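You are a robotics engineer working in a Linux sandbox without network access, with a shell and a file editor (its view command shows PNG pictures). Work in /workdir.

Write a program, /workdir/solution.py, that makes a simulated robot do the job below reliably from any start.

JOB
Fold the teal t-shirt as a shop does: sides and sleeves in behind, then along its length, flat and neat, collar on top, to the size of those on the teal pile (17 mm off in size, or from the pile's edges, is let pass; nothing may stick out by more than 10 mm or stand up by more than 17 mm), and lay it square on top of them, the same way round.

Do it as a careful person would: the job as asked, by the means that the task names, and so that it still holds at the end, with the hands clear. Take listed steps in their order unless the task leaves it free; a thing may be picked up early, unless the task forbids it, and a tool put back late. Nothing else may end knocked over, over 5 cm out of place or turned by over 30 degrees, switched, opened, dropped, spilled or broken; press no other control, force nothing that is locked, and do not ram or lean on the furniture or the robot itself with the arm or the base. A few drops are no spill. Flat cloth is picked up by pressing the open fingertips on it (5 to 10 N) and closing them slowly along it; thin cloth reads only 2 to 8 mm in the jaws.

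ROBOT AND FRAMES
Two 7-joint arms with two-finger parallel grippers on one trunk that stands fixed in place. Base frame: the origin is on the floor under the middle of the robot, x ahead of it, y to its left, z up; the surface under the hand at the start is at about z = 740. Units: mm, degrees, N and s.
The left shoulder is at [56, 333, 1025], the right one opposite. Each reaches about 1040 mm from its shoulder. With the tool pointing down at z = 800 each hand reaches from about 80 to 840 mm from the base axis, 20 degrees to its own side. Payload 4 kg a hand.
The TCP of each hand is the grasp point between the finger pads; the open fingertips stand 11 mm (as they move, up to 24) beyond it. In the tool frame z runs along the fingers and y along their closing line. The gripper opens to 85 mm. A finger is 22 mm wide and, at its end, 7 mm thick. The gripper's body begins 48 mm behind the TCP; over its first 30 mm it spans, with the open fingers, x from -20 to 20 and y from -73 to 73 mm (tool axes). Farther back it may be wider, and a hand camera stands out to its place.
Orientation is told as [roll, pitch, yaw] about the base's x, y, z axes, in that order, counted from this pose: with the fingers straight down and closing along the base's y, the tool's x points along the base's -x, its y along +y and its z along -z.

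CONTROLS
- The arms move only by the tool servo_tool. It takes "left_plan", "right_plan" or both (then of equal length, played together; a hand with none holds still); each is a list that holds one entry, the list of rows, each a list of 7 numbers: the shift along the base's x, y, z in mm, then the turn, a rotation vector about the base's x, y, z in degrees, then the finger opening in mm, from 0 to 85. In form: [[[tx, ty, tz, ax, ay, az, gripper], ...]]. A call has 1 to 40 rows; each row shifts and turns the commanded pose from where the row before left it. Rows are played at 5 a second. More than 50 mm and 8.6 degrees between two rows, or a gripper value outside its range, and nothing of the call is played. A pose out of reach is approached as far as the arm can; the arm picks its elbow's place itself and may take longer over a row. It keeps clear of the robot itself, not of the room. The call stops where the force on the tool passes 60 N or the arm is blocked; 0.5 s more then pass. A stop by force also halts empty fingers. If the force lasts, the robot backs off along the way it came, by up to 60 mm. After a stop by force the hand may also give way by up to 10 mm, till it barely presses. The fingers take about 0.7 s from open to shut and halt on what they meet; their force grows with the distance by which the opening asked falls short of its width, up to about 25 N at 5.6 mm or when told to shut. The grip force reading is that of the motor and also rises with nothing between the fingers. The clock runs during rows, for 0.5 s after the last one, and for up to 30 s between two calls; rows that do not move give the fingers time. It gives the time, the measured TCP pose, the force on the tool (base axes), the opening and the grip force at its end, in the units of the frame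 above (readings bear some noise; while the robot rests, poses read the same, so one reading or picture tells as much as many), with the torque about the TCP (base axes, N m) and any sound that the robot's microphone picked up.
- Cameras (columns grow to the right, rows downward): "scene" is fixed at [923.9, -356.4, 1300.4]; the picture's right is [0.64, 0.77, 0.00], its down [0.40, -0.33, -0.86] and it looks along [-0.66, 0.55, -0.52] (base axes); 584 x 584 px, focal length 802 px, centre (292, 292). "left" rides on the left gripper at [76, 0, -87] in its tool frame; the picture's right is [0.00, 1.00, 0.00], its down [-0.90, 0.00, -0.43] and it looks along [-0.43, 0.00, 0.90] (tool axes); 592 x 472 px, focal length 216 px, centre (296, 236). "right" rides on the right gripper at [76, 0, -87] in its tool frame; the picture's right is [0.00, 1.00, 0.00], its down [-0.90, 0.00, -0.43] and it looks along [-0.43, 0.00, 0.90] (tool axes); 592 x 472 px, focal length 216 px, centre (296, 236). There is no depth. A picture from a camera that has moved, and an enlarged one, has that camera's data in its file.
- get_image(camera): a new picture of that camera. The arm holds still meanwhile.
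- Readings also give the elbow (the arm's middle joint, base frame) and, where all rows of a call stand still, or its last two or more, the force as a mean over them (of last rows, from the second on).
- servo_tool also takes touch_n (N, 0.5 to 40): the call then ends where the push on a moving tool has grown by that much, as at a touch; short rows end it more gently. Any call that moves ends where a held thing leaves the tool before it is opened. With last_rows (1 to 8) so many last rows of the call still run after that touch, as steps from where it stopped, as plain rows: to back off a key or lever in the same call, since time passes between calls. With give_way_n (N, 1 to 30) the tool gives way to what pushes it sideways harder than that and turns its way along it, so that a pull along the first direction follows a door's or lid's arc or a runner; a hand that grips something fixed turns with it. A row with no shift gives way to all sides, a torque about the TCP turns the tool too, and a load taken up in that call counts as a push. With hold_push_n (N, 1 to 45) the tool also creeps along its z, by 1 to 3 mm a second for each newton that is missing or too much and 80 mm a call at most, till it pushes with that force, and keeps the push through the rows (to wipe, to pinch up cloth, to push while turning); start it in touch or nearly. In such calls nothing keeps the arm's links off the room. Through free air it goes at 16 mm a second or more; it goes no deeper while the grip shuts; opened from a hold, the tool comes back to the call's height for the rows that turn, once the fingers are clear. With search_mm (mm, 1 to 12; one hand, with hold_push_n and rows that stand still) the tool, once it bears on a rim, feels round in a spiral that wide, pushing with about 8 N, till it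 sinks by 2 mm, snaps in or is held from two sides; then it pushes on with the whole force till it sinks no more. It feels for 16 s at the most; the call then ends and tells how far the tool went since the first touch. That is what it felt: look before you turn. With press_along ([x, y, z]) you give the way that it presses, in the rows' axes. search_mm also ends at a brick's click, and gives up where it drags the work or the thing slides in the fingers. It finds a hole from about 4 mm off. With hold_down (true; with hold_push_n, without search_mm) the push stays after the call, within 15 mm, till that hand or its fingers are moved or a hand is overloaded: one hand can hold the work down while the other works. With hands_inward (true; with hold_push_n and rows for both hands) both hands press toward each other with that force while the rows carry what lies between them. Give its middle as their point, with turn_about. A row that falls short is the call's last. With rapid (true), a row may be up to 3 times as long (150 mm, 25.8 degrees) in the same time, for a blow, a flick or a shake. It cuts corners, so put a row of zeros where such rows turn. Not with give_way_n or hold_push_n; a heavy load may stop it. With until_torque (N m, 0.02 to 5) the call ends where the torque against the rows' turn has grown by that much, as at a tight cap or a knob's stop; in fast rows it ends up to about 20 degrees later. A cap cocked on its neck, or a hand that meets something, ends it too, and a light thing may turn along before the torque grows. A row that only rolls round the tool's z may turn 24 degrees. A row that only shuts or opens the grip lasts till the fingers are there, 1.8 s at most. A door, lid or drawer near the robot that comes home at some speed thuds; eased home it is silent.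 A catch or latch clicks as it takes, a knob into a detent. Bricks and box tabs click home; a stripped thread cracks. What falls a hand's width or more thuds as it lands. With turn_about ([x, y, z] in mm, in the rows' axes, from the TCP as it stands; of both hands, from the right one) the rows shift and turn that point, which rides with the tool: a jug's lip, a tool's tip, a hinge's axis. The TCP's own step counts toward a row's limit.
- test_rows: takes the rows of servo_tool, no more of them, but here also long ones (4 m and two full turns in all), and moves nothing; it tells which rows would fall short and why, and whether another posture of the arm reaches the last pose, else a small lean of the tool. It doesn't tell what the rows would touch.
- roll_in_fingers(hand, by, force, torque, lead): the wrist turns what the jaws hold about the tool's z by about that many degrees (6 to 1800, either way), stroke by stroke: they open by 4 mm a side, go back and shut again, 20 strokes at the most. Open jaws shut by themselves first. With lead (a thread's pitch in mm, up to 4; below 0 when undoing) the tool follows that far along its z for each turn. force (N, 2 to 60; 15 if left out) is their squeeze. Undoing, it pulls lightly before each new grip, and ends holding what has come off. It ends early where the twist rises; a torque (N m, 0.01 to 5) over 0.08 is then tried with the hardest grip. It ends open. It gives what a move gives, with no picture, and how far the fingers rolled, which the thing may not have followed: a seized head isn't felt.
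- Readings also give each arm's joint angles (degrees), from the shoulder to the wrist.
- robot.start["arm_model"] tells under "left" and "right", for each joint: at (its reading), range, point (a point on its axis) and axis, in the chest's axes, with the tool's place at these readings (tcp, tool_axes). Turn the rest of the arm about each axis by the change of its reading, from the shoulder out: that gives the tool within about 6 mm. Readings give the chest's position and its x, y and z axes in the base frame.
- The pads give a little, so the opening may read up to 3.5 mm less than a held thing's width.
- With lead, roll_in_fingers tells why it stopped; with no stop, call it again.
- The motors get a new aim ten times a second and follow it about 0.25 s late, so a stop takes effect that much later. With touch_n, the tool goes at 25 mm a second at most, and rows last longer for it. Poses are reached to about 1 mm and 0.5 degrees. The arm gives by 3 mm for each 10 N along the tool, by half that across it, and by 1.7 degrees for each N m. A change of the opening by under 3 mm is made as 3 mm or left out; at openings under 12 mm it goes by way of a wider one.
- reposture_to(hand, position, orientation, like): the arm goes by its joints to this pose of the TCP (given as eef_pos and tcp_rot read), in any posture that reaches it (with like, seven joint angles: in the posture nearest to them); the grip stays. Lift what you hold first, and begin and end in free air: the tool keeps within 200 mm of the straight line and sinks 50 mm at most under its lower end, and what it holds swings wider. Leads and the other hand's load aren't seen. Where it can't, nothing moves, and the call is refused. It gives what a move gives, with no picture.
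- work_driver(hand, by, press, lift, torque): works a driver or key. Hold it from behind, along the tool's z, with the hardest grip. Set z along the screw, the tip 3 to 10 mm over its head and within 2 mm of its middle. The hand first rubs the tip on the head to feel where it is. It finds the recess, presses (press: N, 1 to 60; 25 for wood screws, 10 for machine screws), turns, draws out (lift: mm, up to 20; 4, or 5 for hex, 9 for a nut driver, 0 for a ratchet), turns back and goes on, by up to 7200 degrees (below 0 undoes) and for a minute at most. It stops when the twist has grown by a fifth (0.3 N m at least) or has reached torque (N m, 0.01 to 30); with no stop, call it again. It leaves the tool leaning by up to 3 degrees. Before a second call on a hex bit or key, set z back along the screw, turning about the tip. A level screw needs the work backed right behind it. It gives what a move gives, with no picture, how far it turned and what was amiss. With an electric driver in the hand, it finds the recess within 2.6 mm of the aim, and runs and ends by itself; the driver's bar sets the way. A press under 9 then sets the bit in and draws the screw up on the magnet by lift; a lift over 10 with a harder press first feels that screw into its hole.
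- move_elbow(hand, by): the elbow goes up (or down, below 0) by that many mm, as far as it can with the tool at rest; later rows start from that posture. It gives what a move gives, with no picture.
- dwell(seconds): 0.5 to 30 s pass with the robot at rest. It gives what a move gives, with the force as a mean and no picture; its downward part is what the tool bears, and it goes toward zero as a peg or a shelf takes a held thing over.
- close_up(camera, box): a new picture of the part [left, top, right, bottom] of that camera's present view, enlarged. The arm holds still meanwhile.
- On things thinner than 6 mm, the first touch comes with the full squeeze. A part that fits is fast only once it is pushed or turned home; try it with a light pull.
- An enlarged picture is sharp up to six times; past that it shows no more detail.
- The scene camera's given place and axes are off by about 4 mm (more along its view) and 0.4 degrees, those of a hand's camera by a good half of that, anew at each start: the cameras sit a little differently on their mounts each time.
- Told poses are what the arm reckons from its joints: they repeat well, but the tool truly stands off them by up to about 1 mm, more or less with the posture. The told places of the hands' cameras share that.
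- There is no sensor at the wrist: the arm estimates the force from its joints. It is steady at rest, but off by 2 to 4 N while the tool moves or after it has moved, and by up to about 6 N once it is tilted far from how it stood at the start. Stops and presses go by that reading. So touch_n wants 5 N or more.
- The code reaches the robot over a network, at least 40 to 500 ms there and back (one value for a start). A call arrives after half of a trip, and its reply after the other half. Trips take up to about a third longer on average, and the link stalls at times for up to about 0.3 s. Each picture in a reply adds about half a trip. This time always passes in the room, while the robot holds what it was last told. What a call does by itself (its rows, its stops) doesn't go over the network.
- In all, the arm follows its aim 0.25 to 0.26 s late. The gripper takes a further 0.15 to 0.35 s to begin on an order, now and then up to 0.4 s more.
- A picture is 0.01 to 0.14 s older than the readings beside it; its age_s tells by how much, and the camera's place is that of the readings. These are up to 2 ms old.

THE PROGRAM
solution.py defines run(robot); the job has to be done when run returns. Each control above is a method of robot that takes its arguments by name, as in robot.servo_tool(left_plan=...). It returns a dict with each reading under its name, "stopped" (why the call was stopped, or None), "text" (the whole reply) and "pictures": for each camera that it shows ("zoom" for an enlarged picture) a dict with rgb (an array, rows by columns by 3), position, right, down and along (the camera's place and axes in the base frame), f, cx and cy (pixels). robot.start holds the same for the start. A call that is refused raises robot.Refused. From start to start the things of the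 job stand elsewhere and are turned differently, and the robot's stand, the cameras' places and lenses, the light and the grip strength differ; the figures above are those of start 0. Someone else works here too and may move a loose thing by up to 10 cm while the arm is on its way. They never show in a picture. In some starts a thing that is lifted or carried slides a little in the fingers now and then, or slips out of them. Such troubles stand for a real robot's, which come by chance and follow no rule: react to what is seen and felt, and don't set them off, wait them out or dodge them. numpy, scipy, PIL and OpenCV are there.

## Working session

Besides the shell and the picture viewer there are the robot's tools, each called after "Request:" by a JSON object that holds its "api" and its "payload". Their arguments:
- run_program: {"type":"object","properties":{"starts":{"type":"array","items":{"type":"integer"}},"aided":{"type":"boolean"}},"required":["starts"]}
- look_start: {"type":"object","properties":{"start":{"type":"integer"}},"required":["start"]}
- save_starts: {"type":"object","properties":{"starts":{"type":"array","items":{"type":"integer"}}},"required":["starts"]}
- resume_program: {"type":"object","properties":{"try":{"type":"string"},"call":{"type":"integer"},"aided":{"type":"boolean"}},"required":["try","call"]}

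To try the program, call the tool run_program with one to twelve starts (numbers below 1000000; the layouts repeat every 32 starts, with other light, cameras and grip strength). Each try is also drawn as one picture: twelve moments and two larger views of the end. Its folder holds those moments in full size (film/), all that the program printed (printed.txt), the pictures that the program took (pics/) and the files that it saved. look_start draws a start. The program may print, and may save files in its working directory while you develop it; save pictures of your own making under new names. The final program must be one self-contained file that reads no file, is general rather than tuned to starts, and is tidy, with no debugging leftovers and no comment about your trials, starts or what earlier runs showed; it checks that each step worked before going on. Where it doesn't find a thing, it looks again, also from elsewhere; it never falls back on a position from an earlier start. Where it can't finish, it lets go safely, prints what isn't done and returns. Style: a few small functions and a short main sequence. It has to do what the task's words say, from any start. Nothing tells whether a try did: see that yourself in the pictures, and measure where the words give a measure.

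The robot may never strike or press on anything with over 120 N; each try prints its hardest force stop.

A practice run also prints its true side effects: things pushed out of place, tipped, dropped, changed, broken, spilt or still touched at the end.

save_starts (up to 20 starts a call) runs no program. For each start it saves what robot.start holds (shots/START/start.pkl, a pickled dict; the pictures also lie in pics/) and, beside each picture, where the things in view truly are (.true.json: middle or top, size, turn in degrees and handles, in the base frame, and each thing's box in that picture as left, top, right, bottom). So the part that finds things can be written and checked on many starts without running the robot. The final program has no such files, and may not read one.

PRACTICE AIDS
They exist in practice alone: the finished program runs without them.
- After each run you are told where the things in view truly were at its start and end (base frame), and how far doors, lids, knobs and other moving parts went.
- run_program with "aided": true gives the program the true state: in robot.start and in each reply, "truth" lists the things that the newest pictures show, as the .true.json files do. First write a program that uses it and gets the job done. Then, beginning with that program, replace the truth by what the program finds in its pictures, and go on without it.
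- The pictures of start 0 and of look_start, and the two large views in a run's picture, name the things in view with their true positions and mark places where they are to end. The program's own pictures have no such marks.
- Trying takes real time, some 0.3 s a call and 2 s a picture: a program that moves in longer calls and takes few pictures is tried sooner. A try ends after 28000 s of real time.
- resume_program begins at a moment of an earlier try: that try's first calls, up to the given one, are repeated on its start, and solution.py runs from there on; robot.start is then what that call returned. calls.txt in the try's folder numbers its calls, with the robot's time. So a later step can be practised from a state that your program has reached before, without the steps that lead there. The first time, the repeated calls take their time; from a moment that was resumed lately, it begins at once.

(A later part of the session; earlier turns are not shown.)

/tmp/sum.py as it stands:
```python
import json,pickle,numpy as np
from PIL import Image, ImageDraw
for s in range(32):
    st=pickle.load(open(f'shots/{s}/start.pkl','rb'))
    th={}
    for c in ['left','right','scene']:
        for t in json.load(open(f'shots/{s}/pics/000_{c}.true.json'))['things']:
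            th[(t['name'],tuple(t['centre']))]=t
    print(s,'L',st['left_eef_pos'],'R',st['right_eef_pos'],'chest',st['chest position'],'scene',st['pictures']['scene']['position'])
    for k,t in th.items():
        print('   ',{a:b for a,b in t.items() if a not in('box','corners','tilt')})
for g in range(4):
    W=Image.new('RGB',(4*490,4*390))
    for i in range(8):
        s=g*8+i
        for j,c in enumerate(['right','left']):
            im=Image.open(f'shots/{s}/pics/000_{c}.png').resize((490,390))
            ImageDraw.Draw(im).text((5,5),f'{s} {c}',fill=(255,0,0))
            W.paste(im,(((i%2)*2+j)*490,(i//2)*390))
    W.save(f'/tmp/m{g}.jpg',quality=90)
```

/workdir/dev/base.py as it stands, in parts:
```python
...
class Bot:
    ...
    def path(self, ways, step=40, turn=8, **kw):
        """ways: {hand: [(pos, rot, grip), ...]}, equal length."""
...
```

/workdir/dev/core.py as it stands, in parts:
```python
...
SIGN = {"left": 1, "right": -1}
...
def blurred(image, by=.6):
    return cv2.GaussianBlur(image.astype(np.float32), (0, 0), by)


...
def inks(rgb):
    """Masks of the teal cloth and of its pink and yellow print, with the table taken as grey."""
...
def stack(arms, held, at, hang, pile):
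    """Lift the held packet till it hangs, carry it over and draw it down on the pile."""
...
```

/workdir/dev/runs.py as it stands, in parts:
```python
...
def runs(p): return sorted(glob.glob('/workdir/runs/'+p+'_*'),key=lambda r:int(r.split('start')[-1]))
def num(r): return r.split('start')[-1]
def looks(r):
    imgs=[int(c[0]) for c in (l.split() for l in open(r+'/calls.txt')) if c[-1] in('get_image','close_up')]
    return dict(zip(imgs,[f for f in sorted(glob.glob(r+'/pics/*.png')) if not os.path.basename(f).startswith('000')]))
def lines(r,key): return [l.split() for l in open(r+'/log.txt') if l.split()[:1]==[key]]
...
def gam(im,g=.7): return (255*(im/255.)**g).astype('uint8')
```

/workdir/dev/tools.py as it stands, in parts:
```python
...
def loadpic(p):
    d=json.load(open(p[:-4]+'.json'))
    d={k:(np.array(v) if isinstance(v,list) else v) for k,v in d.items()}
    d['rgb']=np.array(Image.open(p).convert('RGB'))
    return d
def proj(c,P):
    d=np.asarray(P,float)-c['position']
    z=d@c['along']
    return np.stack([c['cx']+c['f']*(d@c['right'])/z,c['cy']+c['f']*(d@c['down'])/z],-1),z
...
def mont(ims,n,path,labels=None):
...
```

```bash
cd /workdir/dev; cat m9.py; cat hooks.py; cat mk.sh; cat y.py; cat sum.py; cat runs.py
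```

```text
_check, _spot, _holds, _pat = check_stack, highest_spot, Arms.holds, pat


def highest_spot(arms, pile):
    r = _spot(arms, pile)
    say("NOTE H", complex(r[0]), r[1], *[f"({z - 823:.0f})" for z in truth(arms)[1:]])
    return r


def pat(arms, pile, pats):
    if len(pats) > 1:
        result(arms, pile, "L", False)
    _pat(arms, pile, pats)


def check_stack(arms, pile, axis, height):
    result(arms, pile, "F", False)
    _check(arms, pile, axis, height)


_move = Arms.move


def move(self, *goals, **options):
    _move(self, *goals, **options)
    if "touch_n" in options and V.get("drop"):
        hand = V.pop("drop")
        say("NOTE drop", hand)
        self.play({hand: [[0, 0, 0, 0, 0, 0, 40]] * 5 + [[0, 30 * SIGN[hand], 10, 0, 0, 0, 40]] * 2})


Arms.move = move


def main(robot):
    n = start_no(robot)
    V["drop"] = {10: "right", 17: "right", 24: "left"}.get(n)
    _run(robot)


# ================================================================ dev hooks
import time, traceback
T0 = time.time()
LOG = open("log.txt", "w")
V = {}
KEYS = @KEYS@


def say(*a):
    print(*[(f"{x.real:.0f},{x.imag:.0f}" if isinstance(x, complex) else f"{x:.1f}" if isinstance(x, float) else x) for x in a], file=LOG, flush=True)


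def start_no(robot):
    p = np.array(robot.start["left_eef_pos"])
    return KEYS[min(KEYS, key=lambda k: np.linalg.norm(p - k))]


_call = Arms.call
NCALL = [0]


def call(self, tool, **a):
    rep = _call(self, tool, **a)
    NCALL[0] += 1
    s = self.state
    i = lambda v: ",".join(f"{x:.0f}" for x in v)
    if tool not in ("get_image", "close_up"):
        def one(h):
            q = self.here(h)
            return f"{h[0].upper()} {i(q[:4])},t{np.hypot(*q[4:6]):.0f} F{i(s[h+'_wrist_force'])} g{s[h+'_finger_gap']}/{s[h+'_gripper_force']:.0f} j{i(s[h+'_joint angles'][:3])}"
        say(f"{NCALL[0]}[{s['clock']:.0f}|{time.time()-T0:.0f}]", *(one(h) for h in HANDS if h + "_plan" in a or a.get("hand") == h), "STOP " + str(s["stopped"])[:70] if s["stopped"] else "",
            *([tool] if tool != "servo_tool" else [l.replace("out of reach, approached as far as the arm can", "SHORT")[:150] for l in s["text"].split("\n") if "reach" in l or "sound" in l or "clear" in l]))
    return rep


Arms.call = call
_trouble = Trouble.__init__
Trouble.__init__ = lambda self, *a: (_trouble(self, *a), say("NOTE TROUBLE", *a))[0]


def logged(name, after=None):
    f = globals()[name]

    def g(*a, **k):
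        if not after:
            say(">", name, NCALL[0])
        r = f(*a, **k)
        if after:
            after(r, *a, **k)
        return r
    globals()[name] = g


def truth(arms):
    t = [t for t in arms.state.get("truth") or [] if t["name"] == "teal t-shirt"]
    return [np.array(t[0]["own_corners"] + [t[0]["neck"]]).astype(int).tolist(), t[0]["top_z"]] if t else []


def after_find(r, arms, hand, view, height, level, pile=None):
    q = view.local(r[0])
    say("  FIND", NCALL[0], hand, view.origin, f"h{heading(view.axis):.0f} z{level} face {r[1]} s {q.real.min():.0f}..{q.real.max():.0f} t {q.imag.min():.0f}..{q.imag.max():.0f}", *truth(arms))


def after_sides(r, *a):
    q = r[0].local(r[1])
    say("NOTE W", *[f"{width_at(q, s):.0f}" for s in (45, 100, 160, 220, 300, 390)])


def after_packet(r, edge, about):
    q = r.local(edge)
    say("NOTE P", f"{np.ptp(q.real):.0f}x", *[f"{width_at(q, s):.0f}" for s in (-85, -20, 55)])


def zoom(arms, hand, picture, centre, r, z):
    u, v = pixels(picture, centre + r * np.array([1 + 1j, 1 - 1j, -1 + 1j, -1 - 1j]), z)
    arms.call("close_up", camera=hand, box=np.clip([[u.min(), v.min()], [u.max(), v.max()]], 0, [592, 472]).astype(int).ravel().tolist())


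def result(arms, pile, tag, stereo):
    for shift in ((45j, -45j) if stereo else (0,)):
        pic = look(arms, "right", Frame(pile(shift), 1), 400)
        if stereo:
            zoom(arms, "right", pic, pile.origin, 150, 80)
    t = [t for t in arms.state.get("truth") or [] if t["name"].startswith("folded")]
    now = pile
    if t:
        t = max(t, key=lambda t: t["centre"][2])
        now = Frame(complex(*t["centre"][:2]), unit(t["yaw"] + 90))
    pic = look(arms, "right", Frame(pile.origin, 1), 430) if stereo else pic
    q, d = now.local(cloth(pic, pile.origin, 73)[0]), pile.local(now.origin)
    say("  RESULT", NCALL[0], tag, now.origin, heading(now.axis), *truth(arms))
    say("NOTE", tag, f"{q.real.min():.0f}..{q.real.max():.0f}", *[f"{side_at(q, s, 1):.0f}/{-side_at(q, s, -1):.0f}" for s in (-85, -20, 55)],
        f"max {q.imag.max():.0f}/{-q.imag.min():.0f} pile{d.real:+.0f}{d.imag:+.0f}", *[f"z{z:.0f}" for z in truth(arms)[1:]])


for _n in "survey draw_in draw_out drag turn_in fold_length fetch_pile take_packet stack pat push_pile check_stack set_down".split():
    logged(_n)
logged("find", after_find)
logged("fold_sides", after_sides)
logged("packet_frame", after_packet)
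logged("find_pile", lambda r, *a: say("pile", r.origin, heading(r.axis)))
logged("survey", lambda r, *a: say("work", r[0].origin, heading(r[0].axis)))
logged("layer_left_behind", lambda r, p, h: r and say("NOTE behind", h))
_run = run


def run(robot):
    try:
        main(robot)
    except Exception as e:
        say(traceback.format_exc()); print("EXC", repr(e)[:80])

#!/bin/bash
# mk.sh main.py -> solution.py with dev hooks
cd /workdir; python3 - "$1" <<'P'
import sys,pickle
K={tuple(int(round(x)) for x in pickle.load(open(f'shots/{s}/start.pkl','rb'))['left_eef_pos']):s for s in range(32)}
open('solution.py','w').write(open('dev/core.py').read()+open('dev/hooks.py').read().replace('@KEYS@',repr(K))+open(sys.argv[1]).read())
P
python3 -m py_compile solution.py
# y.py <try> <size> <which> [starts]: looks of each start; which = indices into the FIND list (negative from the end) or L, F
import sys,re; sys.path.insert(0,'/workdir/dev')
from tools import *
runs=sorted(glob.glob('/workdir/runs/'+sys.argv[1]+'_*'),key=lambda r:int(r.split('start')[-1]))
if len(sys.argv)>4: runs=[r for r in runs if r.split('start')[-1] in sys.argv[4].split(',')]
N=int(sys.argv[2]); tags=sys.argv[3].split(','); W=int(os.environ.get('W',6))
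def looks(r):
    calls=[l.split() for l in open(r+'/calls.txt')]
    imgs=[int(c[0]) for c in calls if c[-1] in('get_image','close_up')]
    files=[f for f in sorted(glob.glob(r+'/pics/*.png')) if not os.path.basename(f).startswith('000')]
    return dict(zip(imgs,files))
def view(f,o,h,Z,R,N):
    c=loadpic(f); k=np.linspace(R,-R,2*N); P=o+np.exp(1j*np.radians(h))*(k[:,None]+1j*k)
    uv,_=proj(c,np.stack([P.real,P.imag,np.full(P.shape,Z)],-1))
    im=cv2.remap(c['rgb'],(uv[...,0]-.5).astype('f'),(uv[...,1]-.5).astype('f'),cv2.INTER_CUBIC)
    return cv2.resize((255*(im/255.)**.75).astype('uint8'),(N,N),interpolation=cv2.INTER_AREA)
cols=[]
for r in runs:
    F=looks(r); by={}; step='survey'; seen={}
    for l in open(r+'/log.txt'):
        w=l.split()
        if w and w[0]=='>': step=w[1]
        if w and w[0]=='FIND':
            z=int(w[5][1:]); name={12:'heap',14:'packet',53:'pile',73:"final",75:"final"}.get(z,step); seen[name]=seen.get(name,0)+1
            e=(F[int(w[1])],complex(*map(float,w[3].split(','))),float(w[4][1:]),740+z,{14:150,53:150,73:150,75:150}.get(z,270))
            by[name]=by[name+str(seen[name])]=e
        if w and w[0]=='RESULT': by[w[2]]=(F[int(w[1])],complex(*map(float,w[3].split(','))),float(w[4]),815,140)
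    col=[]
    for t in tags:
        im=view(*by[t],N) if t in by else np.zeros((N,N,3),'uint8')
        if t in 'LF' and t in by:
            a,b=int(N/2-94.5*N/280),int(N/2-114.5*N/280); cv2.rectangle(im,(a,b),(N-a,N-b),(255,0,0),1)
        cv2.putText(im,r.split('start')[-1],(3,N-5),0,.45,(255,0,255),1); col.append(im)
    cols.append(col)
B=np.zeros((N,N,3),'uint8'); out=[]
if len(cols)==1: out=cols[0]
else:
    W=min(W,len(cols))
    for i in range(0,len(cols),W):
        for k in range(len(tags)): out+=[c[k] for c in cols[i:i+W]]+[B]*(W-len(cols[i:i+W]))
mont(out,W,'/tmp/o.jpg')
import sys,glob,re
for r in sorted(glob.glob(f'/workdir/runs/{sys.argv[1]}_*'),key=lambda r:int(r.split('start')[-1])):
    L=open(r+'/log.txt').read().split('\n')
    out=[r.split('start')[-1]]; steps=[l.split()[1] for l in L if l.startswith('>')]
    out+=[f'{k}x{steps.count(k)}' for k,n in dict(draw_in=1,draw_out=1,turn_in=2,push_pile=0,set_down=0,drag=2).items() if steps.count(k)!=n]
    for l in L:
        if 'STOP' in l and 'force on the tool ch' not in l and not ('held thing' in l and re.search(r' g[3-8]\d',l)): out.append('!'+l.split('[')[0]+l.split('STOP')[1][18:70])
        elif 'SHORT' in l: out.append('S'+l.split('[')[0]+':'+re.sub(r'.*\(row \d+: ','',l)[:28])
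        elif l.startswith('NOTE'): out.append(l[5:70])
    print(' | '.join(out))
import sys,re; sys.path.insert(0,'/workdir/dev')
from tools import *
import core as C
def runs(p): return sorted(glob.glob('/workdir/runs/'+p+'_*'),key=lambda r:int(r.split('start')[-1]))
def num(r): return r.split('start')[-1]
def looks(r):
    imgs=[int(c[0]) for c in (l.split() for l in open(r+'/calls.txt')) if c[-1] in('get_image','close_up')]
    return dict(zip(imgs,[f for f in sorted(glob.glob(r+'/pics/*.png')) if not os.path.basename(f).startswith('000')]))
def lines(r,key): return [l.split() for l in open(r+'/log.txt') if l.split()[:1]==[key]]
def cx(w): return complex(*map(float,w.split(',')))
def gam(im,g=.7): return (255*(im/255.)**g).astype('uint8')
```

```bash
cd /workdir/dev; python3 sum.py 033; echo; python3 sum.py 032; echo; python3 sum.py 031
```

```text
0 | set_downx1 | W 185 182 179 181 184 179 | P 228x 188 192 192 | L -122..106 85/107 94/105 90/98 max 99/109 pile+2-2 z852 | !101(right hand): the held thing left the tool; the comm | H -10,27 7 (14) | F -119..110 85/108 94/106 93/103 max 98/110 pile+3-2 z837 | TROUBLE the shirt is not square on the pile: its edges are [-2. -
1 | W 170 173 173 177 179 179 | P 221x 182 179 182 | L -109..111 91/99 87/96 89/93 max 91/100 pile+1-2 z841 | H -12,-2 5 (12) | F -110..114 87/96 87/96 90/92 max 90/98 pile+2-2 z835
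8 | W 174 173 172 178 181 173 | P 218x 180 182 176 | L -104..115 98/93 102/89 101/88 max 104/93 pile-3-1 z846 | !96(right hand): the held thing left the tool; the comm | H 39,44 10 (14) | F -101..118 96/87 101/89 99/85 max 103/90 pile-2-1 z837
10 | draw_inx2 | draw_outx4 | set_downx1 | drop right | TROUBLE the shirt slipped from the fingers | W 164 164 167 171 171 170 | P 221x 170 174 177 | L -114..106 83/97 89/90 92/83 max 92/97 pile+2-2 z845 | !138(right hand): the held thing left the tool; the comm | H 0,25 9 (12) | F -112..114 83/93 90/88 96/83 max 97/93 pile+3-3 z835
11 | set_downx1 | S39:the arm would meet the other | W 182 181 182 184 188 179 | P 221x 188 192 186 | L -104..118 87/117 88/110 90/102 max 93/117 pile-2-1 z847 | H 21,-72 16 (17) | H 26,39 13 (15) | F -106..122 89/116 89/110 93/106 max 93/116 pile-1-1 z838 | TROUBLE the shirt is not square on the pile: its edges are [ 6. -
17 | draw_inx3 | draw_outx5 | set_downx2 | drop right | TROUBLE the shirt slipped from the fingers | W 173 173 173 176 179 174 | TROUBLE the pile is not to be found
19 | W 162 165 164 164 165 170 | P 219x 169 173 171 | L -109..105 78/93 82/92 86/89 max 86/95 pile+1-1 z852 | !99(right hand): the held thing left the tool; the comm | H -8,11 15 (17) | F -108..113 78/88 84/86 87/84 max 88/89 pile+3-1 z840
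20 | set_downx1 | W 174 174 170 170 174 167 | P 219x 177 179 177 | behind right | P 211x 183 192 183 | behind left | P 206x 186 196 186 | behind left | TROUBLE the fingers do not hold all layers
21 | set_downx1 | W 179 182 180 184 191 180 | P 222x 189 188 189 | L -116..109 87/110 92/105 87/98 max 94/111 pile+1-2 z848 | !104(right hand): the held thing left the tool; the comm | H -15,12 6 (10) | F -118..109 86/107 94/105 91/98 max 96/108 pile+2-1 z833 | TROUBLE the shirt is not square on the pile: its edges are [-5.  
22 | W 164 168 170 170 173 165 | P 219x 176 177 176 | L -117..106 89/99 92/99 87/100 max 93/102 pile+1-1 z842 | !99(right hand): the held thing left the tool; the comm | H -21,7 13 (10) | F -116..111 88/98 92/101 87/100 max 93/103 pile+2-1 z833
24 | draw_inx2 | set_downx2 | drop left | TROUBLE the shirt slipped from the fingers | W 174 173 174 176 177 179 | P 222x 182 179 182 | L -118..106 96/97 92/101 93/103 max 98/104 pile+0-1 z849 | !120(right hand): the held thing left the tool; the comm | H -12,28 13 (11) | F -118..110 97/95 93/102 94/105 max 98/105 pile+2-1 z834 | TROUBLE the shirt is not square on the pile: its edges are [-4.  
26 | set_downx1 | W 173 175 175 177 177 168 | P 221x 187 207 186 | L -115..102 90/110 98/111 90/102 max 99/113 pile+1+0 z849 | H 22,72 13 (14) | F -115..117 92/105 98/110 96/103 max 100/111 pile+2-0 z837 | TROUBLE the shirt is not square on the pile: its edges are [ 4. -

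0 | set_downx1 | W 170 175 173 173 179 168 | P 224x 183 181 178 | behind left | P 214x 185 186 188 | behind left | P 213x 187 196 186 | behind left | TROUBLE the fingers do not hold all layers
2 | draw_inx5 | draw_outx2 | set_downx2 | drop right | TROUBLE the shirt slipped from the fingers | S105:the arm would meet the other | W 177 177 176 179 176 170 | P 223x 179 180 182 | L -116..110 93/102 91/105 91/99 max 93/106 pile+1-4 z852 | H -16,21 15 (19) | F -117..114 90/101 93/105 96/99 max 96/106 pile+2-4 z842 | TROUBLE the shirt is not square on the pile: its edges are [ 0. -
4 | W 168 173 171 171 177 174 | P 219x 179 182 180 | L -109..109 96/96 92/94 91/93 max 96/97 pile+0-4 z847 | !100(right hand): the held thing left the tool; the comm | H -12,24 11 (12) | F -108..113 97/92 96/93 94/90 max 97/94 pile+1-4 z835
5 | draw_outx2 | push_pilex2 | W 164 167 168 171 179 179 | P 219x 179 180 185 | L -118..106 89/96 94/100 97/89 max 98/100 pile+3-1 z849 | !119(right hand): the held thing left the tool; the comm | H -26,72 13 (14) | F -117..112 88/94 90/99 93/94 max 93/100 pile+0-2 z837
7 | W 168 173 168 173 176 171 | P 221x 174 176 179 | L -107..114 92/92 99/90 100/85 max 101/92 pile-2-2 z847 | !97(right hand): the held thing left the tool; the comm | H 2,0 9 (12) | F -109..117 92/90 98/87 99/84 max 100/90 pile-1-2 z835
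10 | draw_inx3 | draw_outx6 | turn_inx0 | set_downx2 | dragx0 | drop right | TROUBLE the shirt slipped from the fingers | TROUBLE the shirt does not lie flat
12 | push_pilex2 | W 171 174 173 174 177 171 | P 225x 177 179 179 | L -114..108 97/95 100/95 98/92 max 100/96 pile+3-2 z844 | H -29,-72 5 (12) | F -115..114 97/91 101/93 98/92 max 102/95 pile+0-5 z835
14 | draw_inx7 | set_downx1 | drop left | TROUBLE the shirt slipped from the fingers | W 174 177 174 174 176 168 | P 214x 176 176 179 | L -104..119 93/91 93/90 102/84 max 103/91 pile-5-2 z847 | H 20,37 15 (11) | F -104..121 91/91 94/90 102/87 max 102/92 pile-4-2 z834
15 | W 159 162 165 171 173 165 | P 220x 176 174 174 | L -115..107 97/84 96/87 95/90 max 97/92 pile+2+1 z849 | H 4,32 17 (15) | H 5,31 15 (14) | F -115..112 98/83 95/87 99/87 max 99/88 pile+3-0 z837
17 | draw_outx8 | turn_inx0 | set_downx2 | dragx0 | drop right | TROUBLE the shirt slipped from the fingers | TROUBLE the shirt does not lie flat
18 | push_pilex2 | W 168 173 173 176 179 176 | P 217x 183 185 189 | L -116..102 95/95 97/95 98/88 max 98/97 pile+2-0 z848 | H -35,44 12 (15) | F -118..105 94/91 97/93 96/92 max 98/95 pile+3+0 z838
24 | draw_inx4 | turn_inx3 | set_downx2 | drop left | TROUBLE the shirt slipped from the fingers | W 195 203 184 188 183 124 | P 208x 195 200 237 | TROUBLE the shirt is not folded to size

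2 | draw_inx0 | draw_outx0 | turn_inx0 | set_downx2 | dragx0 | drop right | TROUBLE the shirt slipped from the fingers | TROUBLE the shirt does not lie flat | S73:joint 6 at its end (1 is at  | S74:joint 6 at its end (1 is at  | S75:joint 6 at its end (1 is at  | S76:joint 6 at its end (1 is at  | S77:joint 6 at its end (1 is at  | TROUBLE a hand does not reach its place
9 | draw_inx0 | draw_outx0 | set_downx2 | drop left | TROUBLE the shirt slipped from the fingers | W 176 173 170 176 171 173 | P 229x 186 186 189 | L -125..110 98/100 106/99 99/103 max 106/104 pile+1-2 z854 | H -10,-72 23 (26) | H -11,-72 17 (17) | F -125..116 93/98 103/95 101/111 max 105/111 pile+1-2 z840 | TROUBLE the shirt is not square on the pile: its edges are [-0.  
10 | draw_inx0 | draw_outx0 | turn_inx0 | set_downx2 | dragx0 | drop right | TROUBLE the shirt slipped from the fingers | S18:joint 6 at its end (1 is at  | S20:joint 6 at its end (1 is at  | S22:joint 6 at its end (1 is at  | S24:joint 6 at its end (1 is at  | TROUBLE the shirt does not lie flat | S77:joint 6 at its end (1 is at  | S78:joint 6 at its end (1 is at  | S79:joint 6 at its end (1 is at  | S80:joint 6 at its end (1 is at  | S81:joint 6 at its end (1 is at  | TROUBLE a hand does not reach its place
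13 | draw_inx0 | draw_outx0 | W 175 175 172 174 173 169 | P 228x 179 178 183 | L -116..116 93/93 99/88 107/87 max 107/94 pile-1-3 z847 | H 13,37 14 (14) | F -123..115 91/89 101/90 107/87 max 109/92 pile+1-3 z837
14 | draw_inx0 | draw_outx0 | turn_inx0 | set_downx2 | dragx0 | drop left | TROUBLE the shirt slipped from the fingers | TROUBLE the shirt does not lie flat | S73:joint 6 at its end (1 is at  | S74:joint 6 at its end (1 is at  | S75:joint 6 at its end (1 is at  | S76:joint 6 at its end (1 is at  | S77:joint 6 at its end (1 is at  | TROUBLE a hand does not reach its place
16 | draw_inx0 | draw_outx0 | W 161 165 165 168 173 168 | P 231x 176 173 168 | L -110..118 90/95 87/93 89/92 max 91/97 pile-3-3 z844 | H -5,2 14 (12) | F -115..121 86/95 86/95 89/96 max 90/96 pile-3-3 z835
17 | draw_inx0 | draw_outx0 | turn_inx0 | set_downx2 | dragx0 | drop right | TROUBLE the shirt slipped from the fingers | TROUBLE the shirt does not lie flat | S75:joint 6 at its end (1 is at  | S76:joint 6 at its end (1 is at  | S77:joint 6 at its end (1 is at  | S78:joint 6 at its end (1 is at  | S79:joint 6 at its end (1 is at  | TROUBLE a hand does not reach its place
24 | draw_inx0 | draw_outx0 | turn_inx0 | set_downx2 | dragx0 | drop left | TROUBLE the shirt slipped from the fingers | TROUBLE the shirt does not lie flat | S79:joint 6 at its end (1 is at  | S80:joint 6 at its end (1 is at  | S81:joint 6 at its end (1 is at  | S82:joint 6 at its end (1 is at  | S83:joint 6 at its end (1 is at  | TROUBLE a hand does not reach its place
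25 | draw_inx0 | draw_outx0 | W 171 171 170 176 176 171 | P 225x 184 182 178 | L -114..115 96/97 99/97 95/89 max 100/98 pile-1-2 z847 | H -20,72 16 (14) | H -43,72 16 (13) | F -114..120 99/92 102/94 100/92 max 104/95 pile-1-2 z836
27 | draw_inx0 | draw_outx0 | W 158 164 162 164 165 162 | P 228x 165 168 170 | L -116..113 89/79 90/81 87/83 max 90/86 pile-0-0 z846 | H -17,-1 14 (16) | F -119..117 89/81 90/81 88/81 max 91/84 pile+1-0 z839
28 | draw_inx0 | draw_outx0 | W 161 161 163 166 169 172 | P 227x 169 171 172 | L -109..118 89/89 88/91 90/88 max 90/91 pile-2-0 z844 | H 8,18 17 (16) | H 2,14 13 (16) | F -108..120 86/92 87/93 89/89 max 90/93 pile-2+0 z839
31 | draw_inx0 | draw_outx0 | W 167 168 168 171 174 167 | P 226x 176 177 173 | L -118..112 85/98 87/94 85/91 max 88/98 pile+2-0 z842 | H 8,34 11 (11) | F -118..115 82/98 87/96 89/95 max 90/98 pile+3+0 z834
```

```bash
cd /workdir/dev; sed -n '/> fold_length/,$p' ../runs/033_start20/log.txt | cut -c1-190; ls ../runs/033_start20/pics | grep png | tail -14
```

```text
> fold_length 54
55[174|1266] L 487,211,33,-163,t24 F-0,0,-0 g39.9/0 j-17,59,-47 R 462,39,32,147,t23 F1,0,-2 g40.3/0 j8,62,-46 
56[176|1284] L 487,210,1,-163,t23 F-2,-0,7 g39.9/1 j-17,62,-46 R 464,40,-1,147,t23 F0,1,8 g41.0/2 j8,64,-45 
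57[179|1322] L 485,192,3,-163,t23 F0,3,8 g3.4/13 j-15,62,-46 R 467,59,2,147,t23 F2,-2,7 g4.6/5 j11,65,-45 
58[181|1344] L 484,191,11,-163,t24 F-1,-0,-1 g3.4/13 j-15,61,-47 R 464,60,9,147,t23 F1,1,-3 g2.7/41 j11,65,-46 
59[189|1484] L 866,142,12,-8,t36 F-2,1,-0 g3.0/13 j-0,74,-12 R 847,1,13,-8,t34 F1,-2,1 g2.7/41 j19,71,5 
60[192|1512] L 866,157,118,-8,t36 F-2,1,-2 g36.5/0 j-1,67,-10 R 844,-14,120,-8,t34 F2,-2,-0 g36.1/0 j19,62,8 
> fetch_pile 60
61[196|1516] L 499,333,292,0,t9 F-1,-1,-0 g85.1/0 j3,13,4 R 550,-252,320,-6,t9 F1,0,-1 g85.1/0 j22,20,18 
  FIND 62 right 610,-259 h-6 z53 face True s -127..121 t -125..121 [[852, 94, 751], [861, 42, 752], [797, 122, 766], [773, 97, 764], [877, 58, 742]] 782.0
pile 610,-259 33.5
> take_packet 62
63[200|1522] L 705,94,330,-8,t18 F-2,0,-1 g85.1/0 j22,44,1 R 498,-333,290,0,t9 F4,1,0 g85.1/0 j14,13,19 
  FIND 64 left 764,85 h-8 z14 face True s -95..124 t -91..92 [[852, 94, 751], [861, 42, 752], [797, 122, 766], [773, 97, 764], [877, 58, 742]] 782.0
NOTE P 219x 177 179 177
65[205|1530] L 841,148,41,-8,t29 F-2,1,2 g71.1/0 j3,67,-11 R 821,8,40,-8,t28 F1,-2,0 g71.1/0 j27,68,14 
66[208|1553] L 842,151,-3,-8,t28 F-3,4,8 g73.0/3 j3,71,-11 R 821,6,-1,-8,t28 F0,-3,8 g71.8/2 j27,71,14 
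67[210|1602] L 845,131,3,-8,t29 F-2,-0,9 g8.0/33 j4,70,-11 R 828,24,3,-8,t29 F1,-2,9 g4.6/41 j27,72,13 
68[212|1629] L 842,131,5,-8,t29 F-1,-1,2 g7.6/32 j4,70,-11 R 826,23,6,-8,t28 F2,1,2 g4.6/41 j27,72,13 
69[213|1664] L 814,135,77,-8,t30 F-2,-2,-1 g7.6/32 j0,65,-14 R 800,24,77,-8,t29 F2,2,-0 g4.6/42 j24,63,8 
70[215|1700] L 814,136,76,-8,t30 F-2,-2,-2 g7.6/32 j-0,65,-15 R 799,23,79,-8,t30 F2,2,-0 g4.6/41 j24,62,7 STOP stopped in row 5 (right hand): the force on the tool changed by as muc
NOTE behind right
73[218|1763] L 841,132,16,-8,t32 F-2,-2,-1 g7.6/32 j0,71,-15 R 825,22,14,-8,t30 F2,2,1 g4.6/42 j22,71,7 
74[222|1825] L 843,156,123,-8,t32 F-2,-0,-1 g39.5/0 j-1,64,-14 R 822,-3,120,-8,t30 F0,-1,-0 g39.9/0 j21,62,8 
75[226|1830] L 705,94,331,-8,t18 F-1,0,-0 g85.1/0 j22,43,0 R 498,-332,290,-0,t9 F1,-0,-0 g85.1/0 j9,13,12 
  FIND 76 left 764,85 h-8 z14 face True s -82..128 t -88..108 [[862, 108, 748], [860, 86, 753], [796, 118, 776], [778, 115, 769], [884, 73, 742]] 795.0
NOTE P 211x 183 192 183
77[231|1838] L 836,154,41,-9,t28 F-1,1,1 g85.1/0 j2,68,-12 R 813,18,40,-10,t28 F2,-1,0 g85.1/0 j27,68,10 
78[234|1872] L 838,158,-3,-9,t28 F-2,4,7 g86.3/3 j2,71,-12 R 813,16,-2,-10,t28 F-0,-2,6 g85.9/1 j27,71,10 
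79[236|1907] L 838,159,-4,-9,t28 F-3,4,9 g86.3/1 j2,71,-12 R 814,15,-4,-10,t28 F-0,-4,8 g86.3/3 j27,71,10 
80[240|1992] L 840,130,2,-9,t29 F-3,-4,11 g8.4/41 j3,71,-12 R 823,41,2,-9,t29 F2,3,9 g5.7/25 j28,72,10 
81[242|2042] L 837,132,4,-9,t28 F-1,-4,1 g8.0/40 j4,70,-12 R 821,38,3,-9,t29 F3,4,2 g4.9/40 j28,72,10 
82[243|2079] L 809,136,75,-10,t29 F-2,-4,-2 g8.0/39 j-0,64,-16 R 793,42,76,-9,t29 F3,4,-2 g4.9/41 j25,63,5 
83[245|2117] L 808,134,75,-10,t30 F-3,-3,-0 g8.0/39 j-0,65,-16 R 790,43,78,-9,t30 F3,3,-0 g4.6/41 j25,62,4 STOP stopped in row 5 (left hand): the force on the tool changed by as much
NOTE behind left
85[248|2168] L 834,131,16,-9,t30 F-3,-2,-0 g8.0/39 j1,73,-15 R 819,41,16,-9,t30 F2,1,1 g4.6/41 j24,71,4 
86[252|2223] L 838,156,123,-9,t29 F-1,-0,-1 g40.7/0 j0,67,-14 R 814,15,123,-9,t30 F1,-1,-2 g39.5/0 j22,61,5 
87[256|2227] L 705,94,330,-8,t18 F-1,0,-1 g84.7/0 j21,43,-1 R 499,-332,290,-0,t9 F1,0,-1 g85.1/0 j6,13,8 
  FIND 88 left 764,85 h-8 z14 face True s -72..134 t -80..124 [[866, 117, 750], [854, 122, 747], [795, 123, 780], [782, 126, 771], [890, 81, 742]] 794.0
NOTE P 206x 186 196 186
89[261|2236] L 826,166,39,-9,t25 F-2,0,-1 g84.7/0 j2,68,-12 R 804,28,38,-9,t28 F1,-2,-2 g85.1/0 j27,67,6 
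90[264|2267] L 830,170,-4,-9,t25 F-2,3,8 g86.3/4 j2,72,-12 R 805,27,-2,-9,t28 F-1,-4,8 g85.9/2 j27,71,6 
91[268|2339] L 833,145,5,-9,t26 F-2,-1,10 g9.1/40 j3,71,-12 R 815,45,0,-9,t29 F2,-2,7 g4.6/24 j28,72,6 
92[269|2365] L 829,146,8,-9,t26 F0,-1,2 g9.1/39 j3,70,-12 R 812,44,5,-9,t28 F4,0,-0 g4.2/41 j28,71,7 
93[271|2402] L 801,153,76,-9,t29 F-2,-3,-2 g8.7/39 j-2,63,-16 R 785,50,78,-9,t30 F1,2,-1 g4.2/40 j24,62,0 
94[273|2445] L 800,152,75,-10,t29 F-3,-2,-1 g8.7/38 j-2,63,-17 R 783,47,79,-9,t30 F1,2,0 g4.2/41 j24,61,-0 STOP stopped in row 5 (right hand): the force on the tool changed by as muc
NOTE behind left
96[275|2497] L 826,150,16,-9,t30 F-2,-2,-1 g8.7/38 j-1,71,-16 R 811,46,15,-9,t30 F1,1,1 g4.2/41 j23,70,-0 
97[278|2538] L 829,174,123,-9,t30 F-1,0,-2 g39.9/0 j-2,65,-15 R 806,23,122,-9,t29 F2,-1,0 g39.9/0 j22,61,0 
NOTE TROUBLE the fingers do not hold all layers
> set_down 97
98[282|2542] L 820,188,233,-9,t30 F-1,2,-1 g30.0/0 j-2,61,-15 R 793,12,232,-9,t30 F2,-2,1 g30.0/0 j21,55,1 
011_left.png
025_left.png
040_left.png
051_left.png
063_left.png
075_left.png
085_right.png
088_left.png
096_left.png
097_right.png
102_left.png
111_left.png
116_left.png
124_left.png
```

```bash
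cd /workdir/dev; cat tools.py | head -60; python3 - <<'P'
from runs import *
r='/workdir/runs/033_start20'
L=looks(r); print({k:os.path.basename(v) for k,v in L.items()})
def view(f,o,h,Z,R,N):
    c=loadpic(f); k=np.linspace(R,-R,2*N); P=o+np.exp(1j*np.radians(h))*(k[:,None]+1j*k)
    uv,_=proj(c,np.stack([P.real,P.imag,np.full(P.shape,Z)],-1))
    im=cv2.remap(c['rgb'],(uv[...,0]-.5).astype('f'),(uv[...,1]-.5).astype('f'),cv2.INTER_CUBIC)
    return cv2.resize(gam(im),(N,N),interpolation=cv2.INTER_AREA)
N=330
out=[view(L[54],660+100j,-8,749,250,N),view(L[64],780+85j,-8,754,150,N),view(L[76],780+85j,-8,754,150,N)]
for k in (71,72,84):
    im=loadpic(L[k])['rgb'][142:472,131:461]; out.append(gam(im,.6))
mont(out,3,'/tmp/o.jpg')
P
```

```text
import json,pickle,numpy as np,cv2,glob,os
from PIL import Image
def loadpic(p):
    d=json.load(open(p[:-4]+'.json'))
    d={k:(np.array(v) if isinstance(v,list) else v) for k,v in d.items()}
    d['rgb']=np.array(Image.open(p).convert('RGB'))
    return d
def proj(c,P):
    d=np.asarray(P,float)-c['position']
    z=d@c['along']
    return np.stack([c['cx']+c['f']*(d@c['right'])/z,c['cy']+c['f']*(d@c['down'])/z],-1),z
def back(c,uv,z):
    uv=np.asarray(uv,float)
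    r=c['along']+(uv[...,:1]-c['cx'])/c['f']*c['right']+(uv[...,1:]-c['cy'])/c['f']*c['down']
    t=(z-c['position'][2])/r[...,2:]
    return c['position']+t*r
def ortho(c,z=740,xr=(100,1100),yr=(-900,900),res=2.0):
    # picture: up=+x, left=+y
    xs=np.arange(xr[1],xr[0],-res); ys=np.arange(yr[1],yr[0],-res)
    X,Y=np.meshgrid(xs,ys,indexing='ij')
    uv,zz=proj(c,np.stack([X,Y,np.full_like(X,z)],-1))
    uv[zz<=0]=-10
    return cv2.remap(c['rgb'],(uv[...,0]-.5).astype('f'),(uv[...,1]-.5).astype('f'),cv2.INTER_CUBIC)
def grid(im,xr,yr,res,step=100):
    im=im.copy()
    for x in range(int(np.ceil(xr[0]/step))*step,int(xr[1])+1,step):
        r=int((xr[1]-x)/res); cv2.line(im,(0,r),(12,r),(255,0,0),1); cv2.putText(im,str(x),(14,r+4),0,.35,(255,0,0),1)
        for y in range(int(np.ceil(yr[0]/step))*step,int(yr[1])+1,step):
            cv2.drawMarker(im,(int((yr[1]-y)/res),r),(255,0,0),0,4,1)
    for y in range(int(np.ceil(yr[0]/step))*step,int(yr[1])+1,step):
        cv2.putText(im,str(y),(int((yr[1]-y)/res)-12,10),0,.35,(255,0,0),1)
    return im
def mont(ims,n,path,labels=None):
    h=max(i.shape[0] for i in ims); w=max(i.shape[1] for i in ims)
    R=(len(ims)+n-1)//n
    W=np.zeros((R*h,n*w,3),np.uint8)
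    for k,i in enumerate(ims):
        i=np.ascontiguousarray(i)
        if labels is not None: cv2.putText(i,str(labels[k]),(4,i.shape[0]-6),0,.5,(255,0,255),1)
        W[k//n*h:k//n*h+i.shape[0],k%n*w:k%n*w+i.shape[1]]=i
    Image.fromarray(W).save(path,quality=88)
{3: '005_right.png', 4: '006_left.png', 6: '008_right.png', 8: '011_left.png', 18: '025_left.png', 28: '040_left.png', 36: '051_left.png', 45: '063_left.png', 54: '075_left.png', 62: '085_right.png', 64: '088_left.png', 71: '096_left.png', 72: '097_right.png', 76: '102_left.png', 84: '111_left.png', 88: '116_left.png', 95: '124_left.png'}
```

View /tmp/o.jpg

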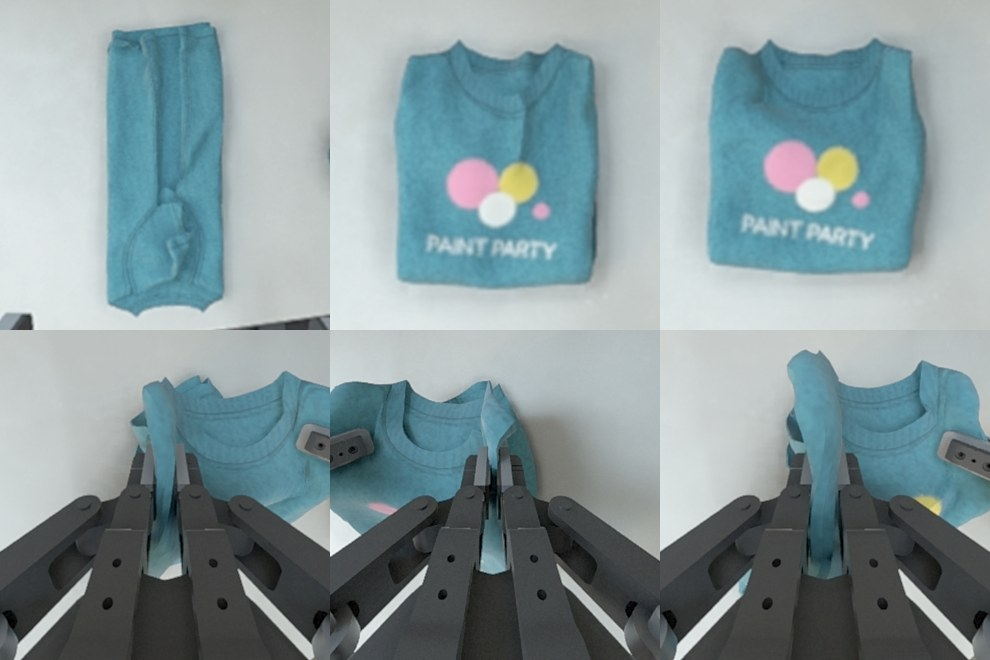

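```bash
cd /workdir/dev; for t in 024 025 026 027 028 029 030 031 032 033; do for r in ../runs/${t}_*; do [ -f $r/log.txt ] && grep -q "> take_packet" $r/log.txt && echo -n "$(basename $r | sed 's/_start/:/')[$(grep -o 'NOTE behind.*' $r/log.txt | awk '{printf substr($3,1,1)}')] "; done; echo; done; diff core_031.py core.py | head -80
```

```text
027:37[] 027:42[ll] 027:44[] 027:45[] 027:47[] 027:50[] 027:51[] 027:54[] 027:58[l] 027:59[] 027:60[] 
028:1[] 028:11[] 028:20[] 028:21[] 028:23[] 028:29[] 028:30[] 028:6[] 028:68[] 028:76[] 028:8[] 028:83[] 

030:10[] 030:13[] 030:14[] 030:16[] 030:17[] 030:2[] 030:24[] 030:25[] 030:27[] 030:28[] 030:9[] 
031:13[] 031:16[] 031:25[] 031:27[] 031:28[] 031:31[] 031:9[] 
032:0[lll] 032:12[] 032:14[] 032:15[] 032:18[] 032:2[] 032:24[] 032:4[] 032:5[] 032:7[] 
033:0[] 033:1[] 033:10[] 033:11[] 033:19[] 033:20[rll] 033:21[] 033:22[] 033:24[] 033:26[] 033:8[] 
22c22
< STRIP = 172  # between the side folds, which widen later
---
> STRIP = 175  # between the side folds, which widen later
24c24
< # Half outlines: of the collar, and of a shirt on the pile.
---
> # Half outlines: of the collar, of the open shirt, and of a shirt on the pile.
25a26
> SHIRT = [-203, -217 + 49j, -180 + 122j, -115 + 215j, -32 + 195j, -35 + 158j, 217 + 148j, 217]
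28,29c29,31
< # Where the stacked shirt is pressed flat, with the fingers so far apart.
< PATS = [(55, 85), (20, 85), (-15, 85), (20, 30), (55 + 40j, 60), (55 - 40j, 60), (-50, 85), (-82, 85)]
---
> # Where the stacked shirt is pressed flat, with the fingers so far apart and with that force.
> PATS = [(55, 85, 20), (20, 85, 20), (-15, 85, 20), (20, 30, 20), (-15 + 28j, 60, 20), (45 + 28j, 60, 16), (45 - 28j, 60, 16),
>         (-48, 85, 16), (-78, 85, 10)]
264,268c266,267
<     face = (ink & inside).sum() > 200
<     if face:
<         teal |= blurred(ink & inside, 10) > .02
<     mask = cv2.morphologyEx((teal & inside).astype(np.uint8), cv2.MORPH_CLOSE,
<                             cv2.getStructuringElement(cv2.MORPH_ELLIPSE, (11, 11)))
---
>     mask = (teal | (blurred(ink & inside, 10) > .02)) & inside
>     mask = cv2.morphologyEx(mask.astype(np.uint8), cv2.MORPH_CLOSE, cv2.getStructuringElement(cv2.MORPH_ELLIPSE, (11, 11)))
270c269
<     return places[rows, columns], face
---
>     return places[rows, columns], (ink & inside).sum() > 200
338a338,341
> def area(edge):
>     return cv2.contourArea(xy(edge).astype(np.float32))
> 
> 
355c358
<     """Places just inside the two sharpest corners of an outline that lie well apart."""
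---
>     """Places just inside two sharp corners that lie well apart; of a drawn-out outline, one of them is the farthest."""
360c363
<     first = turn.argmax()
---
>     first = (turn + edge.real * (abs(edge - edge.mean()).max() > 160)).argmax()
566a570
>     low = [h for h in HANDS if h in holding or arms.here(h)[2] < 200]
568c572,573
<         let_go(arms)
---
>         if low:
>             let_go(arms, low)
608c613
< def stretch(arms, work, half, turn):
---
> def stretch(arms, work, slack, turn):
610c615
<     arms.move(arms.lifted(HANDS, 150), pair(work, 240, 450, half, 24, 8, turn))
---
>     arms.move(arms.lifted(HANDS, 150), pair(work, 240, 450, arms.half_span() - slack, 24, 8, turn))
613c618
<         arms.move(pair(work, 240, 450, 240 if firm else 163, 24, 8, turn), step=5.1, touch_n=5)
---
>         arms.move(pair(work, 240, 450, 250 if firm else 163, 24, 8, turn), step=5.1, touch_n=5)
622,623c627,646
< def open_heap(arms, work, edge):
<     """Lift the heap by two corners and draw it down toward the robot."""
---
> def draw_in(arms, work, grips):
>     """Lift the shirt and draw it down toward the robot."""
>     pinch(arms, grips, 26, 30)
>     half = stretch(arms, work, 0, 18)
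>     arms.move(*(pair(work, s, z, half, 22, 8, 18) for s, z in ((480, 370), (400, 275), (145, 22), (100, 5))))
>     let_go(arms)
> 
> 
> def draw_out(arms, work, grips, pile):
>     """Lift the shirt and draw it down away from the robot, the right hand clear of the pile."""
>     pinch(arms, grips, 22, 36)
>     half = stretch(arms, work, 15, 0)
>     way = ((-20, 460, 10), (-20, 440, 10), (50, 350, 10), (375, 25, 30), (425, 5, 30))
>     upright = np.interp(abs(pile(mirrored(FOLDED)) - work(410 - 1j * (half + 12))).min(), [80, 130], [6, 30])
```

```bash
cd /workdir/dev; python3 - <<'P'
from runs import *
out=[];lab=[]
for r in ['027_start42','027_start58','032_start0','033_start20']:
    r='/workdir/runs/'+r
    L=looks(r); t=int([l for l in lines(r,'>') if l[1]=='take_packet'][0][2])
    finds={int(l[1]) for l in lines(r,'FIND')}
    end=[int(l[2]) for l in lines(r,'>') if l[1] in('stack',) and int(l[2])>t]+[999]
    for k,f in L.items():
        if t<k<=end[0] and k not in finds:
            im=loadpic(f)['rgb'][150:330,206:386]; out.append(cv2.resize(gam(im,.6),(200,200))); 
            h='left' if 'left' in f else 'right'
            teal=C.inks(C.blurred(loadpic(f)['rgb'])[:300])[0][:, ::C.SIGN[h]]
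            lab.append(f"{r[-11:].replace('_start',':')} {h[0]}{k} {teal[262:,240:276].sum()}")
mont(out,5,'/tmp/o.jpg',lab)
P
for r in 027_start42 027_start58 032_start0; do sed -n '/> take_packet/,/> stack/p' ../runs/$r/log.txt | grep -E "STOP stopped in row|NOTE" | sed 's/j-*[0-9]*,[-0-9]*,[-0-9]*//g' | cut -c1-120; done
```

```text
NOTE P 215x 167 173 177
78[210|2511] L 813,122,80,-4,t30 F-1,-3,5 g5.6/19  R 804,3,79,-4,t30 F2,4,1 g8.1/23  STOP stopped in row 6 (right hand):
NOTE behind left
NOTE P 208x 170 176 176
90[234|2973] L 814,113,78,1,t30 F-1,-3,3 g6.8/17  R 814,13,76,1,t31 F1,5,1 g8.5/24  STOP stopped in row 5 (right hand): 
NOTE behind left
NOTE P 202x 168 179 173
102[256|3251] L 818,109,80,2,t30 F-0,-4,2 g7.2/21  R 823,6,77,3,t32 F0,4,2 g8.1/22  STOP stopped in row 5 (right hand): 
NOTE P 226x 171 175 179
79[229|2739] L 837,126,79,-9,t32 F-1,-4,1 g4.8/26  R 817,11,80,-9,t30 F-1,7,-2 g6.1/20  STOP stopped in row 6 (right han
NOTE behind left
NOTE P 214x 173 180 184
91[254|3098] L 837,119,79,-10,t32 F-2,-5,1 g6.8/13  R 818,8,79,-10,t30 F-2,6,-1 g6.5/12  STOP stopped in row 4 (right ha
NOTE P 224x 183 181 178
73[204|2121] L 792,162,79,-5,t30 F-2,-2,2 g4.8/17  R 782,46,78,-4,t30 F-1,4,-0 g7.1/22  STOP stopped in row 5 (right han
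NOTE behind left
NOTE P 214x 185 186 188
84[225|2330] L 793,154,79,-4,t30 F-1,-3,2 g6.0/10  R 782,38,77,-4,t30 F-2,2,0 g7.6/23  STOP stopped in row 5 (right hand
NOTE behind left
NOTE P 213x 187 196 186
96[249|2583] L 791,144,79,-5,t30 F-1,-3,0 g4.8/25  R 780,38,79,-4,t30 F-0,4,0 g8.0/24  STOP stopped in row 5 (left hand)
NOTE behind left
NOTE TROUBLE the fingers do not hold all layers
```

View /tmp/o.jpg

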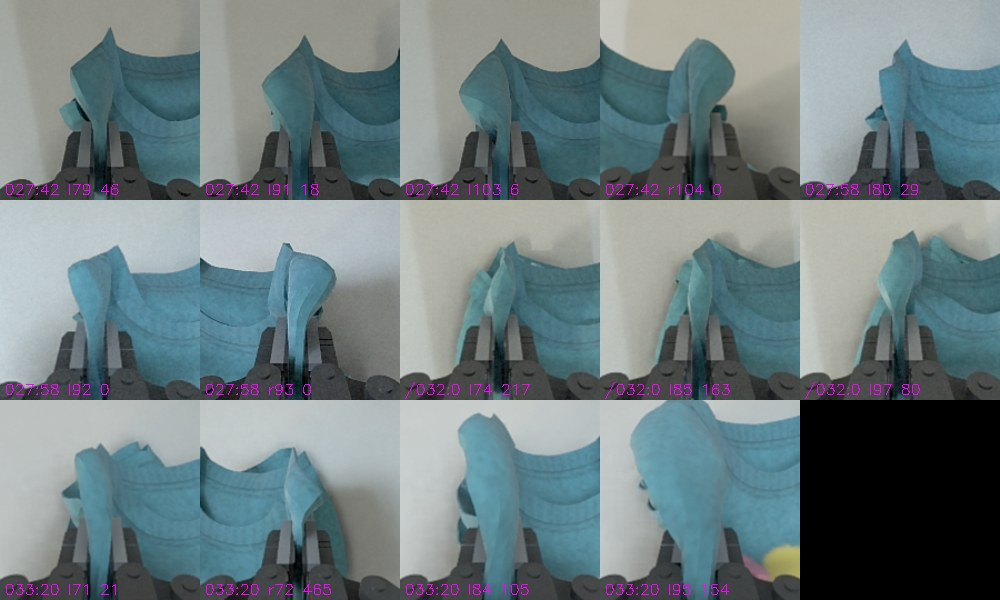

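```bash
cd /workdir/dev; python3 - <<'P'
from runs import *
res=[]
for t in ['025','026','027','028','029','030','031','032','033']:
  for r in runs(t):
    if not os.path.exists(r+'/log.txt'): continue
    tp=[l for l in lines(r,'>') if l[1]=='take_packet']
    if not tp: continue
    L=looks(r); t0=int(tp[0][2])
    finds={int(l[1]) for l in lines(r,'FIND')}
    end=[int(l[2]) for l in lines(r,'>') if l[1] in('stack',) and int(l[2])>t0]+[999]
    for k,f in L.items():
        if t0<k<=end[0] and k not in finds:
            h='left' if 'left' in os.path.basename(f) else 'right'
            rgb=C.blurred(loadpic(f)['rgb'])
            teal=C.inks(rgb[:300])[0][:, ::C.SIGN[h]]
            t2=C.inks(rgb[:320])[0][:, ::C.SIGN[h]]
            res.append((t+':'+num(r),h[0],k,int(teal[262:,240:276].sum()),int(t2[280:,230:276].sum()),int(t2[262:,230:262].sum()),f))
print(len(res))
for x in res:
    if max(x[3:6])>8: print(x[:6])
pickle.dump(res,open('/tmp/res.pkl','wb'))
P
```

```text
128
('027:42', 'l', 79, 46, 0, 0)
('027:42', 'l', 91, 18, 0, 0)
('027:50', 'l', 80, 10, 0, 0)
('027:58', 'l', 80, 29, 0, 0)
('032:0', 'l', 74, 217, 84, 100)
('032:0', 'l', 85, 163, 66, 87)
('032:0', 'l', 97, 80, 54, 42)
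('032:2', 'r', 130, 24, 0, 0)
('032:15', 'r', 80, 12, 0, 0)
('033:11', 'r', 79, 23, 0, 0)
('033:20', 'l', 71, 21, 0, 0)
('033:20', 'r', 72, 465, 288, 253)
('033:20', 'l', 84, 105, 0, 57)
('033:20', 'l', 95, 154, 0, 2)
('033:22', 'l', 76, 19, 0, 0)
```

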